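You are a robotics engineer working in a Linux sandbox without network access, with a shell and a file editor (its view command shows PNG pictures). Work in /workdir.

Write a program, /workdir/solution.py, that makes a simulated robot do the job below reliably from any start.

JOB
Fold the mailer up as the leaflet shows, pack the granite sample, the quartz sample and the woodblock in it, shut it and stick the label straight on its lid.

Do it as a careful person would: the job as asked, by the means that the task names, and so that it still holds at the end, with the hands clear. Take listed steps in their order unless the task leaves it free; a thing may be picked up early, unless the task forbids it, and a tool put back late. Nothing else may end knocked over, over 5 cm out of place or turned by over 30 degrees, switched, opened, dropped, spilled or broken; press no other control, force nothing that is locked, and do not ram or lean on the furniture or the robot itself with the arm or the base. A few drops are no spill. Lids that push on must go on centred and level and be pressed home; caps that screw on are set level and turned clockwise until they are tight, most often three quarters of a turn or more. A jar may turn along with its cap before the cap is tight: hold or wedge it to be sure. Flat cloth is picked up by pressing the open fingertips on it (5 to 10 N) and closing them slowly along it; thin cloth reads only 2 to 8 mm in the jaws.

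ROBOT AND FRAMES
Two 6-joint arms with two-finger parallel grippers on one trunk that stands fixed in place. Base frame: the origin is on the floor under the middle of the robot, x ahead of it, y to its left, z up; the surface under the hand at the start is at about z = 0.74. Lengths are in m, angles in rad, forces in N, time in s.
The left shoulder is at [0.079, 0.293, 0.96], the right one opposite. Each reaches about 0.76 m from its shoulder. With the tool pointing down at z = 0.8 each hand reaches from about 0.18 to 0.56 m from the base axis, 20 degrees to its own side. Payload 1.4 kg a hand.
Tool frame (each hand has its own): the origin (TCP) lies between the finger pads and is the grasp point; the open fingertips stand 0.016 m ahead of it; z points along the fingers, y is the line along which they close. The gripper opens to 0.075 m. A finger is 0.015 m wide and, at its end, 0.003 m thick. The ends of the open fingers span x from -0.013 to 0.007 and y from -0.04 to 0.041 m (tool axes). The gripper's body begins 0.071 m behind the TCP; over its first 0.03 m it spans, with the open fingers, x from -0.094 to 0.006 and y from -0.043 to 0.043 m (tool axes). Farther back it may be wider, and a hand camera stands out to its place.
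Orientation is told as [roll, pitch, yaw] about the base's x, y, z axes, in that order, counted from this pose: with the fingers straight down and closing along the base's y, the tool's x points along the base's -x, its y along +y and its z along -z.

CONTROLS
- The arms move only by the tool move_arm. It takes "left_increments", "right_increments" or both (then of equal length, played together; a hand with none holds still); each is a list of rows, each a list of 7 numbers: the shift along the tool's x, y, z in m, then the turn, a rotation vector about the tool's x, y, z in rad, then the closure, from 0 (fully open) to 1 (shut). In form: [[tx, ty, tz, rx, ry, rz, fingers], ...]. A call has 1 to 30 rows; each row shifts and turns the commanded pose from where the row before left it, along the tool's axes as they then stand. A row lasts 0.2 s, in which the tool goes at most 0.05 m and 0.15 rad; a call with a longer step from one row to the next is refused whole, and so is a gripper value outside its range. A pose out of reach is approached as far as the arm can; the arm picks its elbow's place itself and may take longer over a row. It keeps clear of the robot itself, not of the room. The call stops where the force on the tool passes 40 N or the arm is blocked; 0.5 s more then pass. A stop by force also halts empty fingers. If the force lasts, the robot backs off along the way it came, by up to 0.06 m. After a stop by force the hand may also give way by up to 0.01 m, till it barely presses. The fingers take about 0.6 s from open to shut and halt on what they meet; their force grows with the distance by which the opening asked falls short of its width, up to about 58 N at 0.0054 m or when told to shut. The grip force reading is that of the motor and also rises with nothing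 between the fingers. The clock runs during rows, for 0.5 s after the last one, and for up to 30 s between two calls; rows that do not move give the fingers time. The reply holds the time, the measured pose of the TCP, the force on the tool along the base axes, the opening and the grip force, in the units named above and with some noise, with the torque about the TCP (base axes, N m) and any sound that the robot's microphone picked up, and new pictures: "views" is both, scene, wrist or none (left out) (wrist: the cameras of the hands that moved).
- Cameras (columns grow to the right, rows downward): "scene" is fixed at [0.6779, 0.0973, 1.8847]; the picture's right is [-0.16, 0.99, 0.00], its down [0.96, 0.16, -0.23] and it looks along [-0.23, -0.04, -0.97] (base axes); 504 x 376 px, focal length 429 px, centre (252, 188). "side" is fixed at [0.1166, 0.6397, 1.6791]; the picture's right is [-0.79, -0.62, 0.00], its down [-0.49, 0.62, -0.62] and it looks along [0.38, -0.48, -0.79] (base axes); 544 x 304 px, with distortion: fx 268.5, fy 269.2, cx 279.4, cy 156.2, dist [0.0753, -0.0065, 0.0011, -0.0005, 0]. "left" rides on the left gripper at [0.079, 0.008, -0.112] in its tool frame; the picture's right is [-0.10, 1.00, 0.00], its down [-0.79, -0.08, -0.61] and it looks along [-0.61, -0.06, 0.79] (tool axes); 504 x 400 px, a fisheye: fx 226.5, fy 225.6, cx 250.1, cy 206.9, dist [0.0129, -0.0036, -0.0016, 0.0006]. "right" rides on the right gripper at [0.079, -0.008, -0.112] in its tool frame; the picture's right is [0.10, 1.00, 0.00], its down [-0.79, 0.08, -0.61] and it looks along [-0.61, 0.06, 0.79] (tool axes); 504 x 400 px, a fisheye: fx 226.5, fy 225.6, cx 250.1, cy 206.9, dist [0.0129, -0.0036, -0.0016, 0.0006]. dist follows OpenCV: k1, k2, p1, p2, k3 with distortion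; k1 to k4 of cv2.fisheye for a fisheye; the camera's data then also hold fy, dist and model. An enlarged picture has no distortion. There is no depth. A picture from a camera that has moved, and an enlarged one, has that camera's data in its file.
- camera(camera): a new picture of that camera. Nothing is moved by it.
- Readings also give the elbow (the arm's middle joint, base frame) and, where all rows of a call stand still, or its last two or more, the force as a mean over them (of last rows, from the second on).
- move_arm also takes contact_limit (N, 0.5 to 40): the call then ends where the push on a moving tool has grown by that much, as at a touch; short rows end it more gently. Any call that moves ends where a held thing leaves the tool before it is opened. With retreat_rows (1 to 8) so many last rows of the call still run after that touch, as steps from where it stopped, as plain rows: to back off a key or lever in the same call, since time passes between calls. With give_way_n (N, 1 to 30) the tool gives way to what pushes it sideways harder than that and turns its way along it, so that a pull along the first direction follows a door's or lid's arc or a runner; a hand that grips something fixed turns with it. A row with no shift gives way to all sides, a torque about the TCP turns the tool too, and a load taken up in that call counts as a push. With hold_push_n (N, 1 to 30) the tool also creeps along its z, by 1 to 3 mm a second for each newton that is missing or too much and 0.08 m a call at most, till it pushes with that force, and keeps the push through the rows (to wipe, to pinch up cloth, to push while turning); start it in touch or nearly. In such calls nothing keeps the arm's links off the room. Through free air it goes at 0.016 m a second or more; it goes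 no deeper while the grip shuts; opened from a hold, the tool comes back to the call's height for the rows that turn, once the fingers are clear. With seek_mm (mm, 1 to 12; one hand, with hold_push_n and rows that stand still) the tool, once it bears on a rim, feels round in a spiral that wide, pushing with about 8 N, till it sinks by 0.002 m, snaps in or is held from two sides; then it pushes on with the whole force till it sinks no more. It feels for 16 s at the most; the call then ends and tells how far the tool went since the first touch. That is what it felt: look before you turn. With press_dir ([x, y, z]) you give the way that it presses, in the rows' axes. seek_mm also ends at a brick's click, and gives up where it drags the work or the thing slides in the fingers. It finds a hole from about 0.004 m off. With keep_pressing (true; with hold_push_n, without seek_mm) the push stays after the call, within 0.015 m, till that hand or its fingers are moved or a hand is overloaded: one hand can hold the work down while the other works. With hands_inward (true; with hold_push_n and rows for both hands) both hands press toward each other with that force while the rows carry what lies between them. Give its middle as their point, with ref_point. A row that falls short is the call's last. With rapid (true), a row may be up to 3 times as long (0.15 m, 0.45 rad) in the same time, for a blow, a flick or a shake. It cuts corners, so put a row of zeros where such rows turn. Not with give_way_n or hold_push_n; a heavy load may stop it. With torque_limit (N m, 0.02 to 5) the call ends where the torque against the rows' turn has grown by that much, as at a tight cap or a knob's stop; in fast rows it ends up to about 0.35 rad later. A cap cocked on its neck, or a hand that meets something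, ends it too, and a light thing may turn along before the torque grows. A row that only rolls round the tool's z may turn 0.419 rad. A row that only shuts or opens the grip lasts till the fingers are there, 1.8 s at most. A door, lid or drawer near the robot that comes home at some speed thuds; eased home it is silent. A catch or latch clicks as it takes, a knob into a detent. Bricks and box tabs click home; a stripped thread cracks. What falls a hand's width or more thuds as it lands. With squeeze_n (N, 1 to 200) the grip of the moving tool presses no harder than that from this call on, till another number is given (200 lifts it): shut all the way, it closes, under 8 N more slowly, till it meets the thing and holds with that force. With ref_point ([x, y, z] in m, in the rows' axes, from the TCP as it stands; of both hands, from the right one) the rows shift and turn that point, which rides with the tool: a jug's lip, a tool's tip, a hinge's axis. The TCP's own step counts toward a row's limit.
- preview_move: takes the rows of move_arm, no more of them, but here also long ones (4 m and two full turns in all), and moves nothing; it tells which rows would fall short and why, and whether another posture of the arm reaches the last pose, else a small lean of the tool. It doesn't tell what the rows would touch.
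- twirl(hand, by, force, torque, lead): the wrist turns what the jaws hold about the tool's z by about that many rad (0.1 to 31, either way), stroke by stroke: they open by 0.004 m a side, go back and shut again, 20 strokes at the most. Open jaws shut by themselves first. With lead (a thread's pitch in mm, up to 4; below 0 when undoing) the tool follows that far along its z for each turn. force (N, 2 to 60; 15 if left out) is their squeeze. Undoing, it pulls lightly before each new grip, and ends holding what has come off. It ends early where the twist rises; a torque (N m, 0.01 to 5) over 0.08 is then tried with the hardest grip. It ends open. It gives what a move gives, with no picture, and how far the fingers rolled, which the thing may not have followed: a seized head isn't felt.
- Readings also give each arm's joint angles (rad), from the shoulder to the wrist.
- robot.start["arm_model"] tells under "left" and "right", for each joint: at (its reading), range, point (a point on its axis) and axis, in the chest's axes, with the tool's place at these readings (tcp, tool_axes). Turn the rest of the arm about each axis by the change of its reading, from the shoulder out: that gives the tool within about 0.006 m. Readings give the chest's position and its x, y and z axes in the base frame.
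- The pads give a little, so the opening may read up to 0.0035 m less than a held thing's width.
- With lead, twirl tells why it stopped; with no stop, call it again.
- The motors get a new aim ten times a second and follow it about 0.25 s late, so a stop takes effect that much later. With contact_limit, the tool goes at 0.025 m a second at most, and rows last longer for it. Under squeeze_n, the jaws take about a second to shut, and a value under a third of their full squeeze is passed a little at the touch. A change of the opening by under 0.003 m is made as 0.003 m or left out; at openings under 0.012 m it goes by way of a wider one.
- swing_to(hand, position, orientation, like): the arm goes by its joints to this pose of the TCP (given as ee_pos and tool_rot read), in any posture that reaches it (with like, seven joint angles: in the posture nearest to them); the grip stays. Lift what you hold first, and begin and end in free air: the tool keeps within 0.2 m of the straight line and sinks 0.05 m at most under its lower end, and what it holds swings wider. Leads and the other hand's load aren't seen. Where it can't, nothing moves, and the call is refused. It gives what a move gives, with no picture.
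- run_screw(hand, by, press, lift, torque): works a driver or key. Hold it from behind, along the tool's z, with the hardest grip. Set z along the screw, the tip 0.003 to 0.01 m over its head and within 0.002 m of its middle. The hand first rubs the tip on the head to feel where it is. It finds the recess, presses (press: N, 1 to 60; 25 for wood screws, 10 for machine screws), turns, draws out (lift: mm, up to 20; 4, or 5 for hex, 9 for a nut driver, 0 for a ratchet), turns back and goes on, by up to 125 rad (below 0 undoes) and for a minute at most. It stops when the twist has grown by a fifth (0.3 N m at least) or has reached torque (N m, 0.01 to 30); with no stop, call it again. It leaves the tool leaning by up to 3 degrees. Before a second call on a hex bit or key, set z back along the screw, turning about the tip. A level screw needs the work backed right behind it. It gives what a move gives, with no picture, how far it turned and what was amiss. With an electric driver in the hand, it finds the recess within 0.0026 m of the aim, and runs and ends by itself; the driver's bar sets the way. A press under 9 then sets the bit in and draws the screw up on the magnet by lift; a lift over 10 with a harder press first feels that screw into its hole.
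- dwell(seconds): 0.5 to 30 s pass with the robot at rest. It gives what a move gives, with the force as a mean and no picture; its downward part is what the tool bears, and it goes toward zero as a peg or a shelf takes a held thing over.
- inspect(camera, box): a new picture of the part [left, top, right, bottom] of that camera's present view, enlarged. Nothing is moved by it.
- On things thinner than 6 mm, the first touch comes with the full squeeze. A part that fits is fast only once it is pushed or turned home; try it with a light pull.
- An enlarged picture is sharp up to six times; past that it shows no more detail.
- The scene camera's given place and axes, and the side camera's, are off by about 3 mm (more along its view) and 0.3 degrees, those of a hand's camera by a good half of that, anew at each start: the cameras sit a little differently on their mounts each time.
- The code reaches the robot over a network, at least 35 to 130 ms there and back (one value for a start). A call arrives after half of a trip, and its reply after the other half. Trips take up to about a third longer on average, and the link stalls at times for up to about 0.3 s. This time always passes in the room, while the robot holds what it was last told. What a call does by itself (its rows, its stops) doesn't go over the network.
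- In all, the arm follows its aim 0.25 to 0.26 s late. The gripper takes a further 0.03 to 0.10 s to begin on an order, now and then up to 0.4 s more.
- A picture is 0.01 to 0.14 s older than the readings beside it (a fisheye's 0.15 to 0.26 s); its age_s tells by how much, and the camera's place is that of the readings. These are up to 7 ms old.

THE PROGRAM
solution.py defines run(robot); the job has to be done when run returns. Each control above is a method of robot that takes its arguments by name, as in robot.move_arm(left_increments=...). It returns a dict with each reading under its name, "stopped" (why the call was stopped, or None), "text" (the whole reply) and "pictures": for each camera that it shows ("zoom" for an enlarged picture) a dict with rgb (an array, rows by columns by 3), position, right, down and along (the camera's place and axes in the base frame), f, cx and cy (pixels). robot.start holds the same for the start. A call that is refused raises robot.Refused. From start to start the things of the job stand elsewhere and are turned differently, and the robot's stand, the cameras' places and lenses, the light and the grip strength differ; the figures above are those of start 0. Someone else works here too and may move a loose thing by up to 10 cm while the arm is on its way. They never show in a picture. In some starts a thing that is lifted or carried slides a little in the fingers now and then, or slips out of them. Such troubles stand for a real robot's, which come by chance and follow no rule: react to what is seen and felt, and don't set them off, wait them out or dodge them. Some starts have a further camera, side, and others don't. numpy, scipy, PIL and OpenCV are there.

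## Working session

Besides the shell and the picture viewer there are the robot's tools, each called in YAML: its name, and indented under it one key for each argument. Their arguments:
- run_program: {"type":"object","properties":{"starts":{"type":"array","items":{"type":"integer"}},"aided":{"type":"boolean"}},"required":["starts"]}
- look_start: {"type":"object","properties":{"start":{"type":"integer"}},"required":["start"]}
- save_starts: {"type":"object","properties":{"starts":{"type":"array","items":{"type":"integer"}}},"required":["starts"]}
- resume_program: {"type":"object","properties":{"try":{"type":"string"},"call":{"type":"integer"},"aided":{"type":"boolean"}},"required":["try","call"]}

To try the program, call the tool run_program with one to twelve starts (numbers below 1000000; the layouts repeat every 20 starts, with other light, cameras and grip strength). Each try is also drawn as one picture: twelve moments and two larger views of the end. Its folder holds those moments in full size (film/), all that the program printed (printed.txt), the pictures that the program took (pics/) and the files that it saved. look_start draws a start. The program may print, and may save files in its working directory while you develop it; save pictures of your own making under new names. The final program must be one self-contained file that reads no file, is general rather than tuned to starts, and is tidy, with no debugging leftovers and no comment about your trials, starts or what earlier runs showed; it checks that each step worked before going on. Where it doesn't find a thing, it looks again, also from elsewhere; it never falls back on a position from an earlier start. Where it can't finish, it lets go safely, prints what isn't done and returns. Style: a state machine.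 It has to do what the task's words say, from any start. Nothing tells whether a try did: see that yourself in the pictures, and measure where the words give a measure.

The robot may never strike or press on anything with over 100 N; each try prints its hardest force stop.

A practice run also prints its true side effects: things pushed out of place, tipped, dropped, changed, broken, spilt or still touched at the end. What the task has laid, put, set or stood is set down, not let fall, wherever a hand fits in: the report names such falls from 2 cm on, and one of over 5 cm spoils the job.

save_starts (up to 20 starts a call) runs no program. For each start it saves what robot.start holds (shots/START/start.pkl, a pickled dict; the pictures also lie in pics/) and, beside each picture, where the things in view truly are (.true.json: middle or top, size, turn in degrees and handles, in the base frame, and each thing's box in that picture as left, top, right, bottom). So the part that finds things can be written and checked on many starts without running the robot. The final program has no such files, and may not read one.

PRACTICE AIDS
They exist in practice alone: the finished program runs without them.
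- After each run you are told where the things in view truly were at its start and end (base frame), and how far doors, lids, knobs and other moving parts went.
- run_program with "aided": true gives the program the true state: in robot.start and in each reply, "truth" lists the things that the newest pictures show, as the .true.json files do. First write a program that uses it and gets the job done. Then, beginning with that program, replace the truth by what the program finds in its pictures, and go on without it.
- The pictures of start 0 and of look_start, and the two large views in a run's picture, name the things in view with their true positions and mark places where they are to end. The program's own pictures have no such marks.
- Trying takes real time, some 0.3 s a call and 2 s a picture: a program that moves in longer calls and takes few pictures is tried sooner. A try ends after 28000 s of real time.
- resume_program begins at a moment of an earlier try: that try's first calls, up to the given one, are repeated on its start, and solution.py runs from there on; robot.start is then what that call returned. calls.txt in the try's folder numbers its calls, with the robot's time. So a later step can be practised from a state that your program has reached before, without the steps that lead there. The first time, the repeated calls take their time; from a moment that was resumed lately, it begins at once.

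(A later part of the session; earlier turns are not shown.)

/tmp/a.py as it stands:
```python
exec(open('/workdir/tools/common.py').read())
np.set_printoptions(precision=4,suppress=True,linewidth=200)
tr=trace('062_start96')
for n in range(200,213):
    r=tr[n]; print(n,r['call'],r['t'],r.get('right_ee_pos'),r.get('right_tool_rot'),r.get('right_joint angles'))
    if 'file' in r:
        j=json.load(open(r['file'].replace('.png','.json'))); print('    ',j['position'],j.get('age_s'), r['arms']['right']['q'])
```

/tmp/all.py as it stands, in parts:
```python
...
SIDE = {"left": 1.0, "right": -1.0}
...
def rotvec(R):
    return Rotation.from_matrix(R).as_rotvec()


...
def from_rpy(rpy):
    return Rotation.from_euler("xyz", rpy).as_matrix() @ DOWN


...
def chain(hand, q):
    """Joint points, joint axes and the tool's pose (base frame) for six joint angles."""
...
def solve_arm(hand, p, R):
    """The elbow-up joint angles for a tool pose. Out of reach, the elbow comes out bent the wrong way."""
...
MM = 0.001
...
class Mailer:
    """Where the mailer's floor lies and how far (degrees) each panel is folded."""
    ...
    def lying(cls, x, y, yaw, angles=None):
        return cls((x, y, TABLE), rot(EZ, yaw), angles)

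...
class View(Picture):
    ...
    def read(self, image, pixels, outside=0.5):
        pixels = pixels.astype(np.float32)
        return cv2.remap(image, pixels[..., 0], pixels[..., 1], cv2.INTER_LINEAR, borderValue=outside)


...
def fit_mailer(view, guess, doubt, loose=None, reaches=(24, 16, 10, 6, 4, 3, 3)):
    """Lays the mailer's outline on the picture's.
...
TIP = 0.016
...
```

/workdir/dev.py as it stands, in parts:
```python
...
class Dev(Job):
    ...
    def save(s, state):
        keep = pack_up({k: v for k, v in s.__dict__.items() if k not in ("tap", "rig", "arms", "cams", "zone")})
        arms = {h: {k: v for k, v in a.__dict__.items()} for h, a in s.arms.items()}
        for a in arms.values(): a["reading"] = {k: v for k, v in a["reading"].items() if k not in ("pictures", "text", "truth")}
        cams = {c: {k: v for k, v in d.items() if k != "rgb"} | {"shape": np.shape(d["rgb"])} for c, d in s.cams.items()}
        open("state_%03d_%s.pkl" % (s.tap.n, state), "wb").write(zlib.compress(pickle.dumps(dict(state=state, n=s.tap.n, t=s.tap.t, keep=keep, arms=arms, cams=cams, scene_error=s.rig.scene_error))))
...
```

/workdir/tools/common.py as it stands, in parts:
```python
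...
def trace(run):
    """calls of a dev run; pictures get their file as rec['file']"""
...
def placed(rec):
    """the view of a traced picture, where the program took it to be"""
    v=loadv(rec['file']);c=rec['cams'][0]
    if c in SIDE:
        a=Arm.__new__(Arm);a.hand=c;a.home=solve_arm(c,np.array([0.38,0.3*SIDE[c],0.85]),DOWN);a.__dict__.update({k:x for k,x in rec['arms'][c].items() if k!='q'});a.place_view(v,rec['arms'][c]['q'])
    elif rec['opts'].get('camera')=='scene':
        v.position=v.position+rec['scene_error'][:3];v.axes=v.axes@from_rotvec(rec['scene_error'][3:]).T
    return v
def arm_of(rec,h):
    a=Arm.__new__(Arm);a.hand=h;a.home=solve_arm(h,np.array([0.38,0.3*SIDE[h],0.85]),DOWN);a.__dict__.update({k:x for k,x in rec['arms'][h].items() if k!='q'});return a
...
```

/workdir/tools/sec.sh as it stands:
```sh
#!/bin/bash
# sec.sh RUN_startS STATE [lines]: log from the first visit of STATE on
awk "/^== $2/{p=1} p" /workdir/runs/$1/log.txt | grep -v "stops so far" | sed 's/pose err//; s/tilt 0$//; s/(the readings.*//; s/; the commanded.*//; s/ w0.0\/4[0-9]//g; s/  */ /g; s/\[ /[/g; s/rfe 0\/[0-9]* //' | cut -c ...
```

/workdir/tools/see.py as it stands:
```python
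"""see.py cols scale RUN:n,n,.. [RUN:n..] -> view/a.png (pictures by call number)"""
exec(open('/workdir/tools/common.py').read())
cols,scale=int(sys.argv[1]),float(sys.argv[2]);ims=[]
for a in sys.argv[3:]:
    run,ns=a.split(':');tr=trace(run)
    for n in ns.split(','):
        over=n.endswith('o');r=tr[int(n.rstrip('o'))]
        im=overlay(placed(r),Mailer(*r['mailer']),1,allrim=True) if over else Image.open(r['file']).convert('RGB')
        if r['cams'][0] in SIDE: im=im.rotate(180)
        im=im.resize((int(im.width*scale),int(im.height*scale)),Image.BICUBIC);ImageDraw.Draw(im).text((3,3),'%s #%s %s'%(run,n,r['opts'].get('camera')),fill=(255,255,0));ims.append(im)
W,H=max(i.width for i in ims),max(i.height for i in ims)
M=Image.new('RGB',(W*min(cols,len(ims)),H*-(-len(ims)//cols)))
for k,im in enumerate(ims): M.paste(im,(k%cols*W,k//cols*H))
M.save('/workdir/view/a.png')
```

```bash
cd /workdir; sed -i "s/r\['t'\]/r.get('t')/" /tmp/a.py; python3 /tmp/a.py; python3 - <<'E'
exec(open('/workdir/tools/common.py').read())
tr=trace('062_start96'); print(tr[206]['text'][:600]); print(tr[206].keys())
E
```

```text
200 move_arm 332.8 [0.5061, 0.0222, 0.8106] [0.117, -0.253, -0.066] [0.597, 1.21, 0.0, 0.606, 1.056, 1.632, 0.639]
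201 camera None None None None
     [0.4017, 0.0081, 0.8971] 0.187 [0.5963 1.2098 0.6025 1.0576 1.6316 0.6391]
202 move_arm 336.7 [0.5049, 0.0371, 0.76] [0.129, -0.241, -0.066] [0.614, 1.326, 0.0, 0.569, 0.977, 1.62, 0.66]
203 move_arm 340.4 [0.5044, 0.0512, 0.7967] [0.124, -0.281, -0.064] [0.646, 1.335, 0.0, 0.408, 1.101, 1.656, 0.679]
204 camera None None None None
     [0.3977, 0.0364, 0.8804] 0.174 [0.6412 1.3419 0.3944 1.1105 1.6598 0.6777]
205 move_arm 342.3 [0.5034, 0.0336, 0.8041] [0.11, -0.27, -0.066] [0.621, 1.236, 0.0, 0.578, 1.049, 1.655, 0.661]
206 camera None None None None
     [0.3979, 0.0205, 0.8895] 0.177 [0.6215 1.2342 0.58   1.0483 1.6543 0.6608]
207 move_arm 348.4 [0.5112, 0.0601, 0.7839] [0.274, -0.431, 0.22] [0.62, 1.101, 0.0, 0.976, 0.565, 1.478, 0.363]
208 camera None None None None
     [0.4073, -0.0022, 0.8466] 0.177 [0.6192 1.1021 0.9782 0.57   1.4787 0.3623]
209 move_arm 352.1 [0.493, 0.1173, 0.7611] [0.103, -0.456, 0.225] [0.771, 1.401, 0.0, 0.445, 0.85, 1.71, 0.492]
210 camera None None None None
     [0.3817, 0.072, 0.8256] 0.169 [0.7717 1.3954 0.4564 0.8423 1.7108 0.4909]
211 move_arm 355.1 [0.5051, 0.0742, 0.8425] [0.117, -0.487, 0.213] [0.7, 1.07, 0.0, 0.789, 0.794, 1.686, 0.431]
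212 camera None None None None
     [0.3918, 0.0279, 0.903] 0.169 [0.7005 1.0717 0.7862 0.7962 1.6856 0.4299]
taken
dict_keys(['stopped', 'text', 'taken', 'truth', 'n', 'call', 'opts', 'cams', 'mailer', 'hand', 'scene_error', 'arms', 'file'])
```

```bash
cd /workdir; python3 tools/see.py 3 1.2 062_start96:204o,206o,208o; python3 - <<'E'
exec(open('/workdir/tools/common.py').read())
tr=trace('062_start96')
for n in (201,204,206,208,210,212):
    r=tr[n]; m=[e for e in r['truth'] if e['name']=='mailer'][0]; print(n,m['centre'],m['yaw'],m.get('tilt'), r['mailer'][0], os.path.basename(r['file']))
E
grep -n "20[4-7]" runs/062_start96/calls.txt | head
```

```text
201 [0.399, 0.159, 0.741] -82.0 0 [0.4023 0.1598 0.7418] 236_right.png
204 [0.399, 0.16, 0.741] -82.0 0 [0.4038 0.1598 0.7415] 240_right.png
206 [0.399, 0.16, 0.741] -82.0 0 [0.4038 0.1598 0.7415] 242_right.png
208 [0.399, 0.16, 0.741] -82.0 0 [0.4158 0.1647 0.7419] 244_right.png
210 [0.399, 0.16, 0.741] -82.0 0 [0.4158 0.1647 0.7419] 246_right.png
212 [0.399, 0.16, 0.741] -82.0 0 [0.4158 0.1647 0.7419] 248_right.png
124:124 204.2 s move_arm
125:125 204.2 s camera
126:126 206.8 s move_arm
127:127 206.8 s camera
204:204 342.4 s camera
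205:205 348.4 s move_arm
206:206 348.4 s camera
207:207 352.1 s move_arm
```

View /workdir/view/a.png

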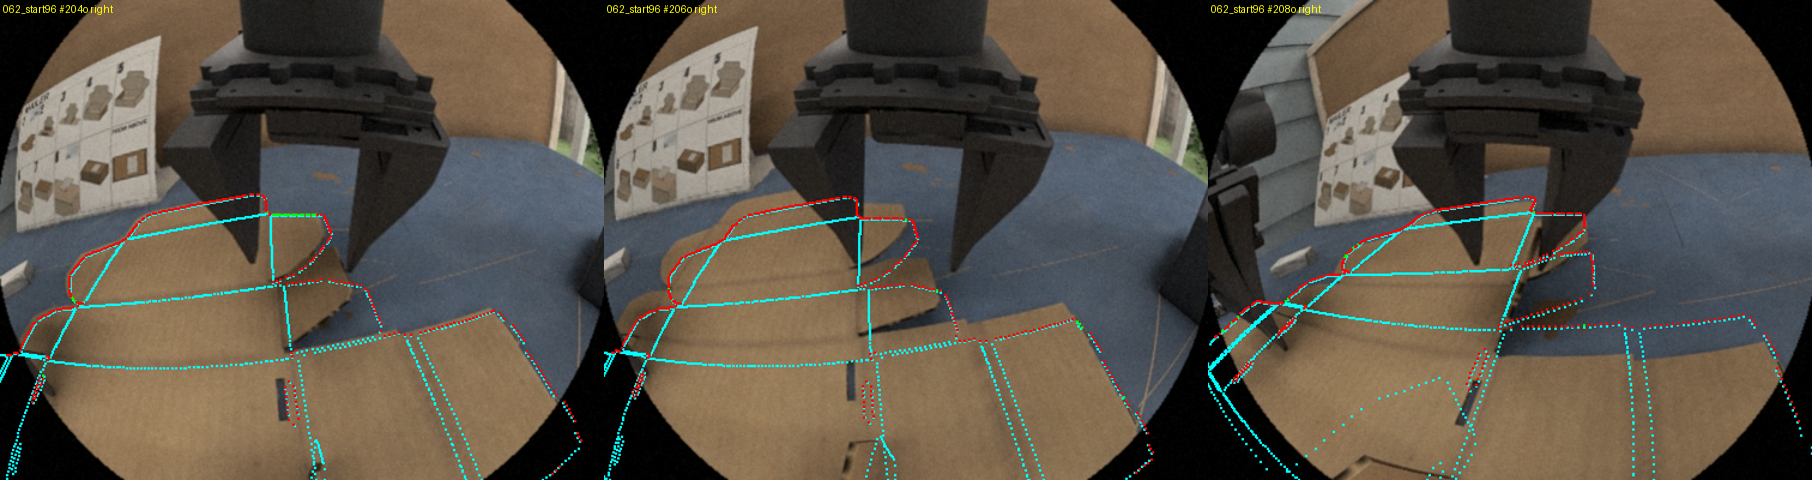

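```bash
cd /workdir; cat src/d_track.py | sed -n 1,155p
```

```text
WARMTH_GAP = 0.73


class View(Picture):
    """A picture with its pixels sorted into card (tone near 1) and table (tone near 0)."""

    def __init__(self, data):
        super().__init__(data)
        smooth = cv2.GaussianBlur(self.rgb.astype(np.float32), (0, 0), 0.9)
        warmth = np.log((smooth[..., 0] + 4) / (smooth[..., 2] + 4))
        levels = np.arange(-0.7, 1.0, 0.01)
        counts = np.histogram(warmth[smooth.max(-1) > 35], np.r_[levels, 1.0])[0].astype(np.float32)
        counts = np.sqrt(cv2.GaussianBlur(counts[None], (0, 0), 4)[0] + 1)
        table = levels[15 + np.argmax(counts[15:75] * counts[88:148])]
        self.red = smooth[..., 0]
        self.tone = ((warmth - table) / WARMTH_GAP).astype(np.float32)
        self.tone[smooth.max(-1) < 14] = 0.5

    def read(self, image, pixels, outside=0.5):
        pixels = pixels.astype(np.float32)
        return cv2.remap(image, pixels[..., 0], pixels[..., 1], cv2.INTER_LINEAR, borderValue=outside)


def outline_points(view, mailer):
    """The points of the mailer's outline in this view: panel, place, pixel, and the picture's outward direction.

    Of a standing panel that is seen edge-on, the outer face makes the outline."""
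    middle, R = mailer.carried(RIM_PANEL, RIM_PLACE)
    out, normal = np.einsum("nij,nj->ni", R[:, :, :2], RIM_OUT), R[:, :, 2]
    rim, sight = np.cross(normal, out), middle - view.position
    sight /= np.linalg.norm(sight, axis=1)[:, None]
    facing = (normal * sight).sum(1)
    edge_on = (np.abs(facing) <= 0.15) & (np.abs(normal[:, 2]) < 0.5) & (np.abs((rim * sight).sum(1)) < 0.7)
    face = normal * np.sign(np.where(edge_on, (normal * (middle - mailer.p)).sum(1), -facing))[:, None]
    points = middle + face * CARD / 2 * MM
    out[edge_on], middle[edge_on] = face[edge_on], points[edge_on]
    pixels = view.project(points)
    along = view.project(points + rim * MM) - pixels
    across = along[:, ::-1] * (1, -1) / np.maximum(np.linalg.norm(along, axis=1), 1e-9)[:, None]
    across *= np.sign(((view.project(points + out * MM) - pixels) * across).sum(1))[:, None]
    height, width = view.red.shape
    keep = ((np.abs(facing) > 0.15) | edge_on) & (sight @ view.axes[2] > 0.3)
    keep &= ((pixels > 4) & (pixels < (width - 5, height - 5))).all(1)
    for beyond in (1.0, 3.2):
        keep[keep] = mailer.covers(view.position, middle[keep] + out[keep] * beyond * MM - view.position)[0] == 255
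    return RIM_PANEL[keep], points[keep], pixels[keep], across[keep]


def find_edges(view, pixels, across, reach):
    """How far (px) outward from each pixel the card gives way to the table or the floor; nan where it does not."""
    steps = np.arange(-reach - 4, reach + 8.0)
    line = pixels[:, None] + across[:, None] * steps[:, None]
    red, tone = view.read(view.red, line, 0), view.read(view.tone, line)
    n = len(steps) - 11
    drop = (red[:, 2:n + 4] - red[:, 4:n + 6]) / (red[:, 1:n + 3] + 10)
    before, here, after = drop[:, :-2], drop[:, 1:-1], drop[:, 2:]
    beyond = np.min([tone[:, 4 + k:4 + k + n] for k in range(1, 7)], 0)
    table = (beyond < 0.25) | ((beyond < 0.62) & (red[:, 10:10 + n] > 0.5 * red[:, 2:2 + n]))
    good = (here >= before) & (here > after) & (here > 0.07) & (tone[:, 2:2 + n] > 0.72) & table
    place = steps[4:4 + n] + 0.5 * (before - after) / np.minimum(before - 2 * here + after, -1e-6)
    best = np.argmax(np.where(good, here / (1 + np.abs(place) / reach) ** 2, 0), 1)
    rows = np.arange(len(pixels))
    return np.where(good[rows, best], place[rows, best], np.nan)


def fit_mailer(view, guess, doubt, loose=None, reaches=(24, 16, 10, 6, 4, 3, 3)):
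    """Lays the mailer's outline on the picture's.

    doubt: the covariance of the guess's shift and turn; loose: how unsure some creases are (degrees).
    Returns the mailer, what the picture tells of its pose (6 x 6) and how many points of the outline agree."""
    loose = loose or {}
    prior = np.diag(np.r_[np.zeros(6), 1 / np.radians(list(loose.values())) ** 2])
    prior[:6, :6] = np.linalg.inv(doubt)
    x, mailer, told, agreeing = np.zeros(len(prior)), guess, np.zeros_like(prior), 0
    for reach in reaches:
        panel, points, pixels, across = outline_points(view, mailer)
        miss = find_edges(view, pixels, across, reach) if len(pixels) else np.zeros(0)
        seen = np.isfinite(miss)
        if seen.sum() < 12:
            return guess, np.zeros((6, 6)), 0
        panel, points, pixels, across, miss = panel[seen], points[seen], pixels[seen], across[seen], miss[seen]
        slope = np.stack([((view.project(points + e * 1e-5) - pixels) * across).sum(1) / 1e-5 for e in np.eye(3)], 1)
        J = [*slope.T, *np.cross(points - mailer.p, slope).T]
        frames = mailer.frames()
        for name in loose:
            (R, p), (_, crease, out, _) = frames[name], PANELS[name]
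            carried = np.array([name in lineage(n) for n in NAMES])[panel]
            J.append(carried * (np.cross(points - p - R[:, :2] @ crease * MM, slope) @ R @ (out[1], -out[0], 0)))
        J, step = np.array(J).T, np.zeros(len(x))
        for scale in np.geomspace(reach, max(reach / 6, 0.7), 5):
            weight = 1 / (1 + ((miss - J @ step) / scale) ** 2) ** 2
            told = J.T @ (J * weight[:, None]) / (2 * scale) ** 2
            step = np.linalg.solve(told + prior, J.T @ (weight * miss) / (2 * scale) ** 2 - prior @ x)
        x += step
        turn = from_rotvec(x[3:6])
        mailer = Mailer(guess.p + x[:3], turn @ guess.R,
                        {**guess.angles, **{n: guess.angles[n] + math.degrees(a) for n, a in zip(loose, x[6:])}})
        agreeing = int((np.abs(miss - J @ step) < 1.2).sum())
    if loose:
        told = told[:6, :6] - told[:6, 6:] @ np.linalg.solve((told + prior)[6:, 6:], told[6:, :6])
    return mailer, told, agreeing


def gainsaying(view, mailer):
    """How many points just inside the mailer's outline fall on bare table."""
    points = mailer.carried(RIM_PANEL, RIM_PLACE - 4 * RIM_OUT)[0]
    return int((view.read(view.tone, view.project(points)) < 0.15).sum())


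def search_near(view, guess, far=0.12, turn=0.6):
    """The mailer, folded as guessed, moved to where it covers the most card and the least table."""
    evidence = cv2.GaussianBlur((view.tone > 0.7).astype(np.float32) - (view.tone < 0.25), (0, 0), 2)
    for count, share in ((21, 1), (9, 0.12)):
        points, steps = guess.carried(FACE_PANEL, FACE_PLACE)[0] - guess.p, np.linspace(-share, share, count)
        places = guess.p + far * np.array(list(itertools.product(steps, steps, [0])))
        scores = [view.read(evidence, view.project(places[:, None] + points @ rot(EZ, a).T), 0).sum(1) for a in turn * steps]
        k, i = np.unravel_index(np.argmax(scores), np.shape(scores))
        guess = Mailer(places[i], rot(EZ, turn * steps[k]) @ guess.R, guess.angles)
    return guess


def table_map(view, image, low, high, cell, z=TABLE, outside=0.5):
    """The picture laid out on a level plane: rows run along x, columns along y."""
    x, y = np.meshgrid(np.arange(low[0], high[0], cell), np.arange(low[1], high[1], cell), indexing="ij")
    return view.read(image, view.project(np.stack([x, y, np.full_like(x, z)], -1)), outside)


def search_blank(view):
    """The flat blank anywhere on the table, or None."""
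    cell, low, half = 0.005, np.array([-0.1, -0.6]), 0.32
    tone = table_map(view, view.tone, low, (1.0, 0.85), cell)
    evidence = (tone > 0.7).astype(np.float32) - (tone < 0.3)
    offsets = np.stack(np.meshgrid(*[np.arange(-half, half + 1e-6, cell)] * 2, indexing="ij"), -1) / MM
    best = (-np.inf,)
    for yaw in np.radians(np.arange(0, 360, 4)):
        inside = (panel_at(offsets @ rot(EZ, yaw)[:2, :2]) != 255).astype(np.float32)
        score = cv2.matchTemplate(evidence, 2 * inside - cv2.dilate(inside, np.ones((9, 9))), cv2.TM_CCORR)
        _, top, _, (j, i) = cv2.minMaxLoc(score)
        best = max(best, (top / inside.sum(), *(low + half + np.array([i, j]) * cell), yaw))
    mailer, _, agreeing = fit_mailer(view, Mailer.lying(*best[1:]), lying_doubt(0.01, 0.06), reaches=(6, 4, 3, 3))
    return Mailer.lying(*mailer.p[:2], mailer.yaw) if best[0] > 0.6 and agreeing > 120 else None


def lying_doubt(shift, turn):
    return np.diag([shift, shift, 1e-5, 1e-5, 1e-5, turn]) ** 2


def near_edge(view):
    """The x of the table's edge before the robot."""
    cell, first = 0.001, 0.12
    tone = np.clip(table_map(view, view.tone, (first, -0.45), (0.42, 0.5), cell), -0.1, 0.45)
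    step = np.percentile(tone[:-8] - tone[8:], 55, axis=1)
    weight = np.maximum(step - 0.6 * step.max(), 0) * (np.abs(np.arange(len(step)) - step.argmax()) < 10)
    return first + cell * (4 + weight @ np.arange(len(step)) / weight.sum())
```

```bash
cd /workdir; cat > /tmp/a.py <<'E'
exec(open('/workdir/tools/common.py').read())
import re
np.set_printoptions(precision=1,suppress=True,linewidth=200)
SHORT = {"front": "front wall", "back": "back wall", "lid": "lid", "tuck": "tuck flap"}
for _s in SIDE:
    SHORT.update({_s + " front ear": _s + " front ear", _s + " back ear": _s + " back ear", _s + " outer": _s + " outer wall", _s + " top": _s + " wall top", _s + " inner": _s + " inner wall", _s + " wing": _s + " lid wing"})
def truem(r):
    T={e['name']:e for e in r['truth']}
    if 'mailer' not in T: return None
    m=Mailer(*r['mailer']); a=dict(m.angles); a.update({n:T['mailer '+t]['now'] for n,t in SHORT.items() if 'mailer '+t in T})
    c=T['mailer']['centre']; return Mailer.lying(c[0],c[1],math.radians(T['mailer']['yaw']),a)
run=sys.argv[1]; tr=trace(run)
for n in range(int(sys.argv[2]),int(sys.argv[3])):
    r=tr.get(n)
    if not r or 'file' not in r or r['cams'][0] not in SIDE: continue
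    m=truem(r)
    if m is None: continue
    v=placed(r); h=r['cams'][0]
    doubt=np.diag([0.008,0.008,0.008,0.03,0.03,0.03])**2
    s,_,ag=fit_mailer(v,m,doubt)
    a=arm_of(r,h); _,_,p,R=chain(h,r['arms'][h]['q']+a.offsets); tip=p+a.shift+R@[0,0,TIP]
    true_tip=m.p+m.R@(s.R.T@(tip-s.p))
    print(n,h[0],ag,'rot',np.degrees(rotvec(m.R@s.R.T)),'tip err',(true_tip-tip)*1000,'q',np.degrees(r['arms'][h]['q']).round(0),'push',np.round(a.aim['push'],0))
E
python3 /tmp/a.py 062_start96 185 262
```

```text
187 r 375 rot [-0.3  0.2  0.7] tip err [-2.2  0.6 -1.4] q [ 46.  40. 102.   4.  77. -42.] push [ 4.  0. -6.]
189 r 345 rot [-0.4 -0.1  0.4] tip err [-1.   0.1 -1.6] q [ 51.  25. 110.  10.  79. -39.] push [0. 0. 0.]
193 r 414 rot [-0.   0.1  0.6] tip err [-2.7 -0.7 -0.7] q [ 48.  25. 103.  36. 108.  63.] push [0. 0. 0.]
197 r 249 rot [-0.1 -0.1  0.2] tip err [ 2.5 -1.1 -2.1] q [ 42.  67.  50.  58.  58. -29.] push [-1.  0.  0.]
199 r 370 rot [-0.2  0.2  0.4] tip err [-2.5 -0.3 -0.1] q [40. 33. 94. 29. 90. 38.] push [0. 0. 0.]
201 r 259 rot [-0.2  0.2  0.3] tip err [-4.1  0.1 -0.2] q [34. 69. 35. 61. 93. 37.] push [0. 0. 0.]
204 r 253 rot [-0.4  0.2  0.1] tip err [-5.7 -3.3 -1.6] q [37. 77. 23. 64. 95. 39.] push [-0.  4. -2.]
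206 r 272 rot [-1.3  1.6  0.3] tip err [-11.8  -6.2 -10.2] q [36. 71. 33. 60. 95. 38.] push [0. 0. 0.]
208 r 257 rot [-0.  -0.2  0.2] tip err [ 0.3 -0.5  0.8] q [35. 63. 56. 33. 85. 21.] push [-0.  2. -1.]
210 r 186 rot [-0.3  0.4  0.2] tip err [-3.9 -4.6 -2.6] q [44. 80. 26. 48. 98. 28.] push [-0.  0. -1.]
212 r 265 rot [-0.3  0.1  0.2] tip err [-2.9  1.2 -1. ] q [40. 61. 45. 46. 97. 25.] push [0. 0. 0.]
216 l 417 rot [-0.3 -0.   0.3] tip err [-2.  -2.5  0. ] q [ -2. -16. 149.  20.  95.  35.] push [0. 0. 0.]
220 l 211 rot [-0.1 -0.5  0.5] tip err [ 1.4 -0.9  0.4] q [  3.  34. 115.  37.  59. -51.] push [-1. -1.  0.]
222 l 348 rot [-0.2  0.   0.2] tip err [-2.4 -2.5  0.1] q [ -8.   2. 137.  17.  77.  14.] push [0. 0. 0.]
224 l 252 rot [-0.1 -0.   0.4] tip err [-2.4 -1.8  1.2] q [ -6.  30. 107.  23.  87.  19.] push [0. 0. 0.]
227 l 241 rot [-0.1 -0.1  0.4] tip err [-2.3 -1.7  0.6] q [ -2.  33. 107.  21.  88.  22.] push [ 0. -4. -2.]
229 l 272 rot [-0.   0.1  0.4] tip err [-2.7 -2.9  0.4] q [ -3.  31. 106.  23.  87.  21.] push [0. 0. 0.]
231 l 217 rot [-0.2  0.1  0.6] tip err [-2.1 -0.9  0.6] q [ -5.  28. 119.   5.  73.   4.] push [ 0. -2. -1.]
233 l 232 rot [-0.1  0.   0.6] tip err [-1.2 -0.7  0.5] q [  9.  32. 117.   3.  89.  17.] push [ 0. -0. -1.]
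235 l 274 rot [-0.2  0.   0.5] tip err [-3.1 -1.6  0. ] q [  2.  20. 115.  16.  85.  11.] push [0. 0. 0.]
240 r 301 rot [-0.1  0.1 -0.6] tip err [-3.4  0.3  1.2] q [29. 47. 78. 47. 87. 36.] push [0. 0. 0.]
244 r 180 rot [-0.3 -0.3 -0.8] tip err [-3.4 -2.2 -2.6] q [ 44.  70.  31.  81. 110.  47.] push [-1.  4. -3.]
246 r 221 rot [-0.1 -0.1 -0.9] tip err [-4.8  1.4 -1. ] q [ 41.  65.  38.  82. 112.  45.] push [0. 0. 0.]
249 r 349 rot [ 0.3 -0.1 -0.6] tip err [-0.7 -0.5 -1. ] q [34. 36. 96. 22. 79. 21.] push [-0.  1. -0.]
251 r 264 rot [-0.2 -0.  -0.6] tip err [-1.4 -0.4 -1. ] q [48. 48. 67. 41. 92. 33.] push [-0.  1. -0.]
253 r 391 rot [-0.1  0.2 -0.3] tip err [-2.2 -0.6 -1.2] q [40. 33. 77. 45. 89. 26.] push [0. 0. 0.]
258 l 225 rot [-0.3 -0.1 -0.4] tip err [ 1.1 -2.3  1.2] q [-18.  24. 116.  30.  82.   9.] push [0. 0. 0.]
```

```bash
cd /workdir; for s in 80 81 83 85 86 87 89 96 99; do echo "-- $s"; tools/sec.sh 062_start$s to_last_place 60 170 | awk '/== nudge/{exit} /stroke|slid|TEXT/{print}'; done; echo; tools/sec.sh 062_start96 to_middle 75 190 | grep -v "^ look\|^hold"
```

```text
-- 80
slid l [45 -3 4] d[3 -3 1] F[0 -4 -11] r [-61 -24 4] d[16 7 4] F[-3 -5 -9]
 stroke (0.412 0.050 -86) -> (0.395 0.050 -90) miss [4.6 0.5] 3.6
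-- 81
slid l [8 2 4] d[9 7 3] F[-5 -3 -12] r [-85 21 4] d[5 1 2] F[-4 1 -11]
 stroke (0.398 0.077 -97) -> (0.395 0.050 -90) miss [1.9 -1.2] -3.8
-- 83
-- 85
slid l [53 10 4] d[1 -15 1] F[1 -1 -13] w0.0/36 r [-42 -20 4] d[-1 10 4] F[1 -6 -11]
 stroke (0.412 0.046 -85) -> (0.395 0.050 -90) miss [-3.6 0.1] 3.4
-- 86
slid l [-14 23 3] d[-14 20 1] F[0 -1 -5] r [-127 55 3] d[11 -6 3] F[-5 3 -12]
 stroke (0.377 0.119 -96) -> (0.395 0.060 -90) miss [-0.2 2.5] -1.0
-- 87
 TEXT #221 stopped in row 16 (right hand): the arm was blocked (hand on something outside)
slid
 stroke (0.408 0.115 -88) -> (0.395 0.050 -90) miss [1.3 7.7] 3.4
-- 89
 TEXT #234 stopped in row 17 (right hand): the arm was blocked (hand on something outside)
slid
 stroke (0.409 0.115 -84) -> (0.395 0.050 -90) miss [1.1 2.9] 5.9
 TEXT #244 stopped in row 3 (right hand): the arm was blocked (hand on something outside)
slid
 stroke (0.396 0.053 -84) -> (0.395 0.050 -90) miss [0.2 4.1] 5.3
 TEXT #254 stopped in row 3 (right hand): the arm was blocked (hand on something outside)
slid
 stroke (0.395 0.054 -85) -> (0.395 0.050 -90) miss [1.1 4.1] 5.3
 TEXT #264 stopped in row 3 (right hand): the arm was blocked (hand on something outside)
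slid
 stroke (0.396 0.054 -85) -> (0.395 0.050 -90) miss [1.5 4.3] 5.5
 TEXT #274 stopped in row 3 (right hand): the arm was blocked (hand on something outside)
slid
 stroke (0.396 0.054 -85) -> (0.395 0.050 -90) miss [2.3 4.9] 5.7
-- 96
 TEXT #276 stopped in row 19 (right hand): the arm was blocked (hand on something outside)
slid
 stroke (0.404 0.165 -83) -> (0.395 0.080 -90) miss [0.2 3. ] 7.9
 TEXT #286 stopped in row 3 (right hand): the arm was blocked (hand on something outside)
slid
 stroke (0.395 0.083 -82) -> (0.395 0.080 -90) miss [0.9 3.9] 7.8
 TEXT #295 stopped in row 11 (right hand): the arm was blocked (hand on something outside)
slid
 stroke (0.396 0.084 -82) -> (0.395 0.080 -90) miss [2. 4.6] 7.9
 TEXT #304 stopped in row 11 (right hand): the arm was blocked (hand on something outside)
slid
 stroke (0.397 0.085 -82) -> (0.395 0.080 -90) miss [1.9 5.3] 8.1
 TEXT #313 stopped in row 11 (right hand): the arm was blocked (hand on something outside)
slid
 stroke (0.397 0.085 -82) -> (0.395 0.080 -90) miss [2.2 4.9] 8.1
-- 99
slid l [18 -9 5] d[-8 18 2] F[-1 -5 -8] w0.0/38 r [-87 17 5] d[4 1 4] F[-4 0 -12] w0.0/39
 stroke (0.405 0.105 -96) -> (0.395 0.080 -90) miss [-3.5 2.9] -2.8

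== to_middle #72 t108
slid r [-93 -47 5] d[31 30 1] F[-2 -2 -5] w0.0/39 l [213 96 5] d[3 0 0] F[3 -3 -10]
 stroke (0.354 0.002 29) -> (0.385 0.014 -1) miss [-0.2 8.5] -2.7
slid r [-41 -66 4] d[22 35 3] F[-3 -2 -4] w0.0/39 l [69 125 4] d[-38 22 -2] F[7 -1 -12]
 stroke (0.384 0.023 -4) -> (0.416 0.040 -31) miss [1.2 11.6] 2.5
slid r [-61 -93 4] d[-6 23 3] F[-3 -2 -6] l [-129 154 4] d[-16 -6 -2] F[2 4 -10]
 stroke (0.417 0.051 -28) -> (0.393 0.097 -60) miss [-1. 5.8] 1.1
slid r [50 -59 3] d[-4 11 4] F[-3 -3 -10] w0.0/39 l [-102 76 3] d[-17 -7 -2] F[1 3 -11]
 stroke (0.392 0.103 -59) -> (0.382 0.160 -90) miss [-9.5 -3.8] 6.7
slid r [132 -3 3] d[4 16 4] F[-2 -5 -9] w0.0/39 l [-66 50 3] d[-3 -23 -2] F[0 4 -10]
 stroke (0.373 0.156 -83) -> (0.382 0.160 -90) miss [-2.2 0.6] 1.5
== start_front #112 t178
pried #118 t191 r [144 -80 32] d[4 -1 0] F[-4 0 -1] w39.9/2 l [10 -5 5] d[0 -1 -2] F[0 0 -19] | rfe=36 | [-1.5 1.2 2.3] 0.6 
zipped #125 t204 r [100 -118 3] d[14 1 0] F[-5 5 1] w69.3/2 l [9 -6 4] d[1 -3 -2] F[0 -3 -19] | fron=4 rfe=20 | [-1. 2.1 3. ] 0.6 
lifted #127 t207 r [113 -103 38] d[-1 -2 -6] F[-1 6 2] w69.3/3 l [9 -6 4] d[1 -2 -2] F[0 -3 -20] | fron=34 rfe=26 | [-1. 2.1 3. ] 0.6 
== raise_front #130 t212
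 TEXT #134 stopped in row 17 (left hand): the force on the tool passed its limit at 40 N 
TROUBLE a move was stopped on its way
failed #136 t221 r [82 -103 16] d[0 0 0] F[0 0 0] w60.3/0 | fron=13 rfe=15 | [-1.2 -1.6 2.6] -1.5 
== start_front #144 t232
== raise_front #151 t242
caught #158 t256 r [79 -95 38] d[-3 3 -3] F[2 4 1] w38.9/2 l [16 2 5] d[-1 -3 -3] F[1 -4 -20] | fron=51 rfe=15 | [0.4 1.5 3. ] -0.9 
folded #160 t258 r [80 -71 49] d[-3 0 -1] F[2 3 3] w26.2/2 l [16 2 5] d[0 -4 -3] F[0 -2 -19] | fron=75 rfe=15 | [0.4 1.5 3. ] -0.9 
== front_wall #164 t263
caught #171 t274 r [79 -95 36] d[-3 15 1] F[2 3 1] w38.4/2 l [37 30 5] d[0 -5 -4] F[-1 -3 -18] | fron=64 rfe=15 | [0.4 2.3 3.6] -0.1 
forced 5.3 #174 t277 r [80 -52 50] d[0 -1 -2] F[0 5 1] w26.9/2 l [37 30 5] d[0 -4 -3] F[0 -3 -10] | fron=97 rfe=15 | [-0.6 2.4 2.6] -0.1 
forced 5.8 #176 t279 r [80 -46 49] d[0 -7 -1] F[-1 8 -2] w27.1/2 l [37 30 5] d[0 -3 -3] F[0 -4 -11] | fron=98 rfe=15 | [-0.6 2.4 2.6] -0.1 
forced 7.2 #178 t280 r [80 -45 49] d[-1 -4 0] F[1 7 -3] w27.1/3 l [37 30 5] d[0 -3 -2] F[0 -5 -12] | fron=102 rfe=14 | [-0.6 2.4 2.6] -0.1 
forced 8.2 #180 t282 r [80 -42 48] d[-1 -3 1] F[0 7 -2] w27.1/3 l [37 30 5] d[0 -3 -1] F[0 -5 -11] | fron=108 rfe=14 ro=-3 rt=2 | [-0.6 2.4 1.6] -0.1 tilt 1
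forced 8.9 #182 t283 r [80 -38 46] d[-2 -1 2] F[1 8 -3] w27.1/4 l [37 30 5] d[0 -3 0] F[0 -6 -11] | fron=116 lbe=1 lo=1 rfe=13 ro=-5 rt=4 | [-0.6 2.4 1.6] -0.1 tilt 1
forced 9.4 #184 t285 r [80 -33 43] d[4 12 -2] F[1 4 -1] w26.9/1 l [37 30 5] d[-1 -10 -3] F[0 -5 -9] | fron=128 rfe=1 rt=1 | [-1. -2.6 3.6] -2.1 
folded #187 t302 r [80 -16 30] d[4 3 4] F[-1 4 -7] w26.7/1 l [37 30 5] d[-1 -9 -3] F[0 -1 -16] | fron=140 lfe=-12 rfe=-13 rt=1 | [-1. -2.6 3.6] -3.1 
== ears #191 t309
ear folded #197 t325 r [63 -37 16] d[-2 -2 2] F[-1 0 0] l [-60 25 6] d[-2 -1 -2] F[0 0 -19] | fron=77 rfe=150 rt=1 | [0.4 3.5 2.6] -0.5 
pried #204 t340 r [141 85 37] d[-1 4 2] F[-3 -1 -1] w50.4/2 l [-59 24 6] d[-2 -1 -2] F[0 0 -19] | fron=77 rbe=42 rt=1 | [0.8 4.7 2. ] -0.4 
caught #208 t348 r [130 91 31] d[-7 -4 -4] F[-2 2 1] w31.7/1 l [-56 12 6] d[-1 -1 -2] F[-1 0 -19] | fron=77 rbe=63 rt=1 | [-2.2 17.3 2.4] 0.3 
folded #210 t352 r [60 85 19] d[1 -7 -11] F[1 -1 1] w25.6/0 l [-56 12 6] d[-2 -1 -2] F[0 0 -19] | fron=77 rbe=56 | [-2.2 17.3 2.4] 0.3 
== ears #214 t359
ear folded #220 t376 l [63 -36 15] d[0 -4 1] F[-1 0 0] r [-60 25 6] d[-1 0 5] F[0 1 -21] | fron=77 lfe=150 rfe=79 rbe=42 rt=1 | [-2.6 0.8 0.7] -0.4 
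pried #227 t390 l [141 85 37] d[3 -2 -2] F[-4 0 -1] w50.6/2 r [-60 24 7] d[-1 -1 5] F[1 1 -21] | fron=77 lbe=38 rfe=79 rbe=42 rt=1 | [-2.3 1.5 -0.5] -0.4 
```

```bash
cd /workdir; cat > /tmp/b.py <<'E'
exec(open('/workdir/tools/common.py').read())
np.set_printoptions(precision=1,suppress=True,linewidth=200)
tr=trace(sys.argv[1])
for n in range(int(sys.argv[2]),int(sys.argv[3])):
    r=tr[n]
    if r['call'] in('move_arm','dwell'):
        m=Mailer(*r['mailer']); s=''
        for h in SIDE:
            a=arm_of(r,h); p=np.array(r[h+'_ee_pos']);R=from_rpy(r[h+'_tool_rot']);q=solve_arm(h,p,R);_,_,p,R=chain(h,q+a.offsets);t=p+a.shift+R@[0,0,TIP]
            s+=' %s %s F%s T%s rpy%s'%(h[0],(t-m.p)@m.R/MM,-np.array(r[h+'_wrist_force'])@m.R,np.array(r[h+'_ft_torque']),np.degrees(r[h+'_tool_rot']).round(0))
        print(n,r['call'],r['t'],r['stopped'],s)
E
python3 /tmp/b.py 062_start89 231 248; python3 /tmp/b.py 062_start96 293 298;  python3 tools/see.py 3 1.0 062_start89:232,242,247
```

```text
231 move_arm 409.2 None  l [-46.8  14.2 161.9] F[ 1.4  0.  -0.5] T[-0.  0.  0.] rpy[ -9. -10.  -1.] r [ 49.6  15.4 140.4] F[ 1.2 -1.3 -0.2] T[-0.  0.  0.] rpy[  7. -25.  24.]
233 move_arm 411.3 None  l [-46.5  10.7  16. ] F[ 0.3 -0.  -0.6] T[-0.  0.  0.] rpy[ -9. -10.  -1.] r [52.5 12.  15.1] F[-0.8 -0.3  0. ] T[0. 0. 0.] rpy[  7. -25.  24.]
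234 move_arm 415.9 stopped in row 17 (right hand): the arm was blocked (hand on something outside); the commanded pose is now the measured one  l [23.6 -5.3  4.6] F[-0.3  0.2  0.7] T[ 0.  -0.  -0.1] rpy[-6. -9. -1.] r [120.3  -8.9   8.3] F[-0.5  0.3  0.2] T[ 0.1 -0.   0. ] rpy[  9. -27.  23.]
235 dwell 417.4 None  l [24.6 -5.7  4.7] F[-1.   0.5 -0.5] T[-0.  0. -0.] rpy[-7. -9. -1.] r [123.2 -12.3   6.5] F[-0.4 -0.3  0.4] T[ 0.  0. -0.] rpy[  9. -26.  23.]
236 move_arm 419.4 None  l [25.3 -4.8 98.4] F[0.5 0.1 1.4] T[ 0.  -0.1  0. ] rpy[-7. -9. -1.] r [126.2 -13.1  97.9] F[-1.   0.4  0.1] T[-0.  0.  0.] rpy[  8. -26.  23.]
240 move_arm 423.2 None  l [-48.7  15.3  98.3] F[ 0.2 -0.8 -0.5] T[0.1 0.  0. ] rpy[-9. -9. -1.] r [48.1 15.2 98.8] F[-1.2  0.2  0.1] T[0. 0. 0.] rpy[  7. -18.   4.]
242 move_arm 424.9 None  l [-47.6  13.4  17.1] F[ 0.7  0.3 -1.1] T[0. 0. 0.] rpy[-9. -9. -1.] r [51.3 11.2 15.5] F[-0.4  0.4 -0.4] T[0. 0. 0.] rpy[  7. -18.   4.]
243 move_arm 427.5 None  l [-44.8  15.    2.2] F[  2.9   1.9 -11.2] T[0.1 0.  0. ] rpy[-8. -8. -1.] r [50.1 13.3  3.4] F[ 3.  -4.4 -9.9] T[ 0.1 -0.1 -0. ] rpy[  8. -19.   3.]
244 move_arm 429.2 stopped in row 3 (right hand): the arm was blocked (hand on something outside); the commanded pose is now the measured one  l [-44.8  12.9   5. ] F[ 0.1  0.3 -0.2] T[0. 0. 0.] rpy[-7. -6. -1.] r [51.1 12.8  8.2] F[-0.3  0.3  0.2] T[ 0.  -0.1  0. ] rpy[ 11. -22.   2.]
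245 dwell 430.7 None  l [-43.3  15.6   4.8] F[ 0.4 -0.4 -0.7] T[ 0. -0. -0.] rpy[-8. -7. -1.] r [53.8  8.5  6.3] F[-0.2 -0.7  0.4] T[ 0. -0.  0.] rpy[ 10. -21.   2.]
246 move_arm 432.7 None  l [-43.6  15.8  98.1] F[0.4 0.1 0.4] T[-0.  0. -0.] rpy[-8. -7. -1.] r [54.1  7.  99.2] F[-0.9  0.1  0.5] T[-0. -0. -0.] rpy[  9. -20.   3.]
294 move_arm 507.0 None  l [-49.2  13.3  15.4] F[ 0.2 -0.3 -0.3] T[-0.  0. -0.] rpy[-10. -10.   3.] r [48.5 13.5 14.1] F[0.1 0.3 0.5] T[-0. -0.  0.] rpy[  6. -20.   4.]
295 move_arm 510.4 stopped in row 11 (right hand): the arm was blocked (hand on something outside); the commanded pose is now the measured one  l [-50.2  10.9   3.3] F[-0.1  0.1 -0.7] T[0.  0.1 0. ] rpy[-8. -7.  2.] r [45.9 15.9  7.6] F[-1.5 -0.2  0.1] T[ 0. -0. -0.] rpy[  8. -23.   3.]
296 dwell 511.9 None  l [-48.8  13.3   3.1] F[-0.2 -1.  -1.3] T[0. 0. 0.] rpy[-8. -8.  2.] r [48.1 12.8  6. ] F[-0.3 -0.5  0.1] T[ 0.1 -0.  -0. ] rpy[  8. -22.   3.]
297 move_arm 513.9 None  l [-48.2  13.4  98.1] F[-0.3  0.8  0.5] T[-0.  0. -0.] rpy[-8. -8.  2.] r [49.8 12.2 98.1] F[ 1.9 -2.1  0.5] T[0. 0. 0.] rpy[  7. -21.   4.]Traceback (most recent call last):
  File "/workdir/tools/see.py", line 8, in <module>
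    im=overlay(placed(r),Mailer(*r['mailer']),1,allrim=True) if over else Image.open(r['file']).convert('RGB')
                                                                                     ~^^^^^^^^
KeyError: 'file'
```

View /workdir/view/a.png

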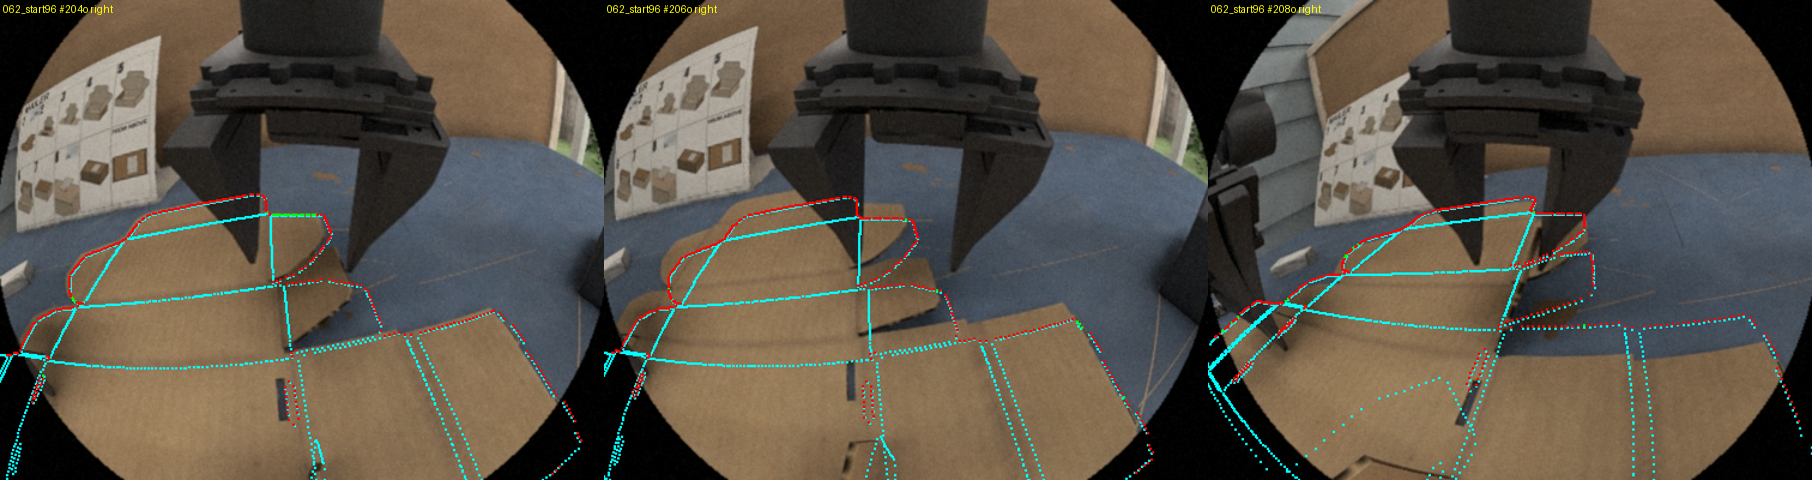

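```bash
cd /workdir; python3 - <<'E'
exec(open('/workdir/tools/common.py').read())
ims=[]
for run,ns in (('062_start92',(79,139)),('062_start99',(129,)),('062_start80',(86,)),('062_start89',(85,)),('062_start81',(86,))):
    tr=trace(run)
    for n in ns:
        im=Image.open(tr[n]['file']).convert('RGB').rotate(180).crop((120,130,320,310)).resize((560,504),Image.BICUBIC); ImageDraw.Draw(im).text((3,3),'%s %d'%(run,n),fill=(255,255,0)); ims.append(im)
M=Image.new('RGB',(560*3,504*2))
for k,im in enumerate(ims): M.paste(im,(k%3*560,k//3*504))
M.save('/workdir/view/a.png')
E
python3 /tmp/b.py 062_start92 76 83 | cut -c1-20,105-; python3 /tmp/b.py 062_start99 126 133| cut -c1-20,105-
```

```text
77 move_arm 136.1 No r [125.1 -98.2  18.2] F[-1.   3.5 -9.7] T[-0.1  0.3 -0. ] rpy[-25. -10.  96.]
78 move_arm 140.0 No r [109.1 -83.5  21.3] F[-3.9  5.4 -1.2] T[-0.2  0.1  0.1] rpy[-26.  -8.  95.]
80 move_arm 142.9 No r [ 90.3 -41.5  75.4] F[-0.3 -0.5 -0.4] T[0.1 0.1 0. ] rpy[-33. -15.  96.]
82 move_arm 146.7 No8.4  52.4] F[-0.4  0.3 -0.1] T[0. 0. 0.] rpy[-19.  -5.  92.]
127 move_arm 220.1 N [121.  -95.9  20. ] F[-1.1  1.6 -5.2] T[-0.1  0.2 -0. ] rpy[-26.  -7.  92.]
128 move_arm 223.9 N] r [104.3 -82.4  21.9] F[-4.3  4.3  0.8] T[-0.1  0.1  0.1] rpy[-26.  -5.  92.]
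130 move_arm 226.6 N] r [105.9 -71.7  50.2] F[-0.8  5.7  2.6] T[0.  0.1 0. ] rpy[-26.  -9.  92.]
132 move_arm 230.1 N3 -96.5  52.1] F[-0.8  0.6  0. ] T[0. 0. 0.] rpy[-19.  -6.  81.]
```

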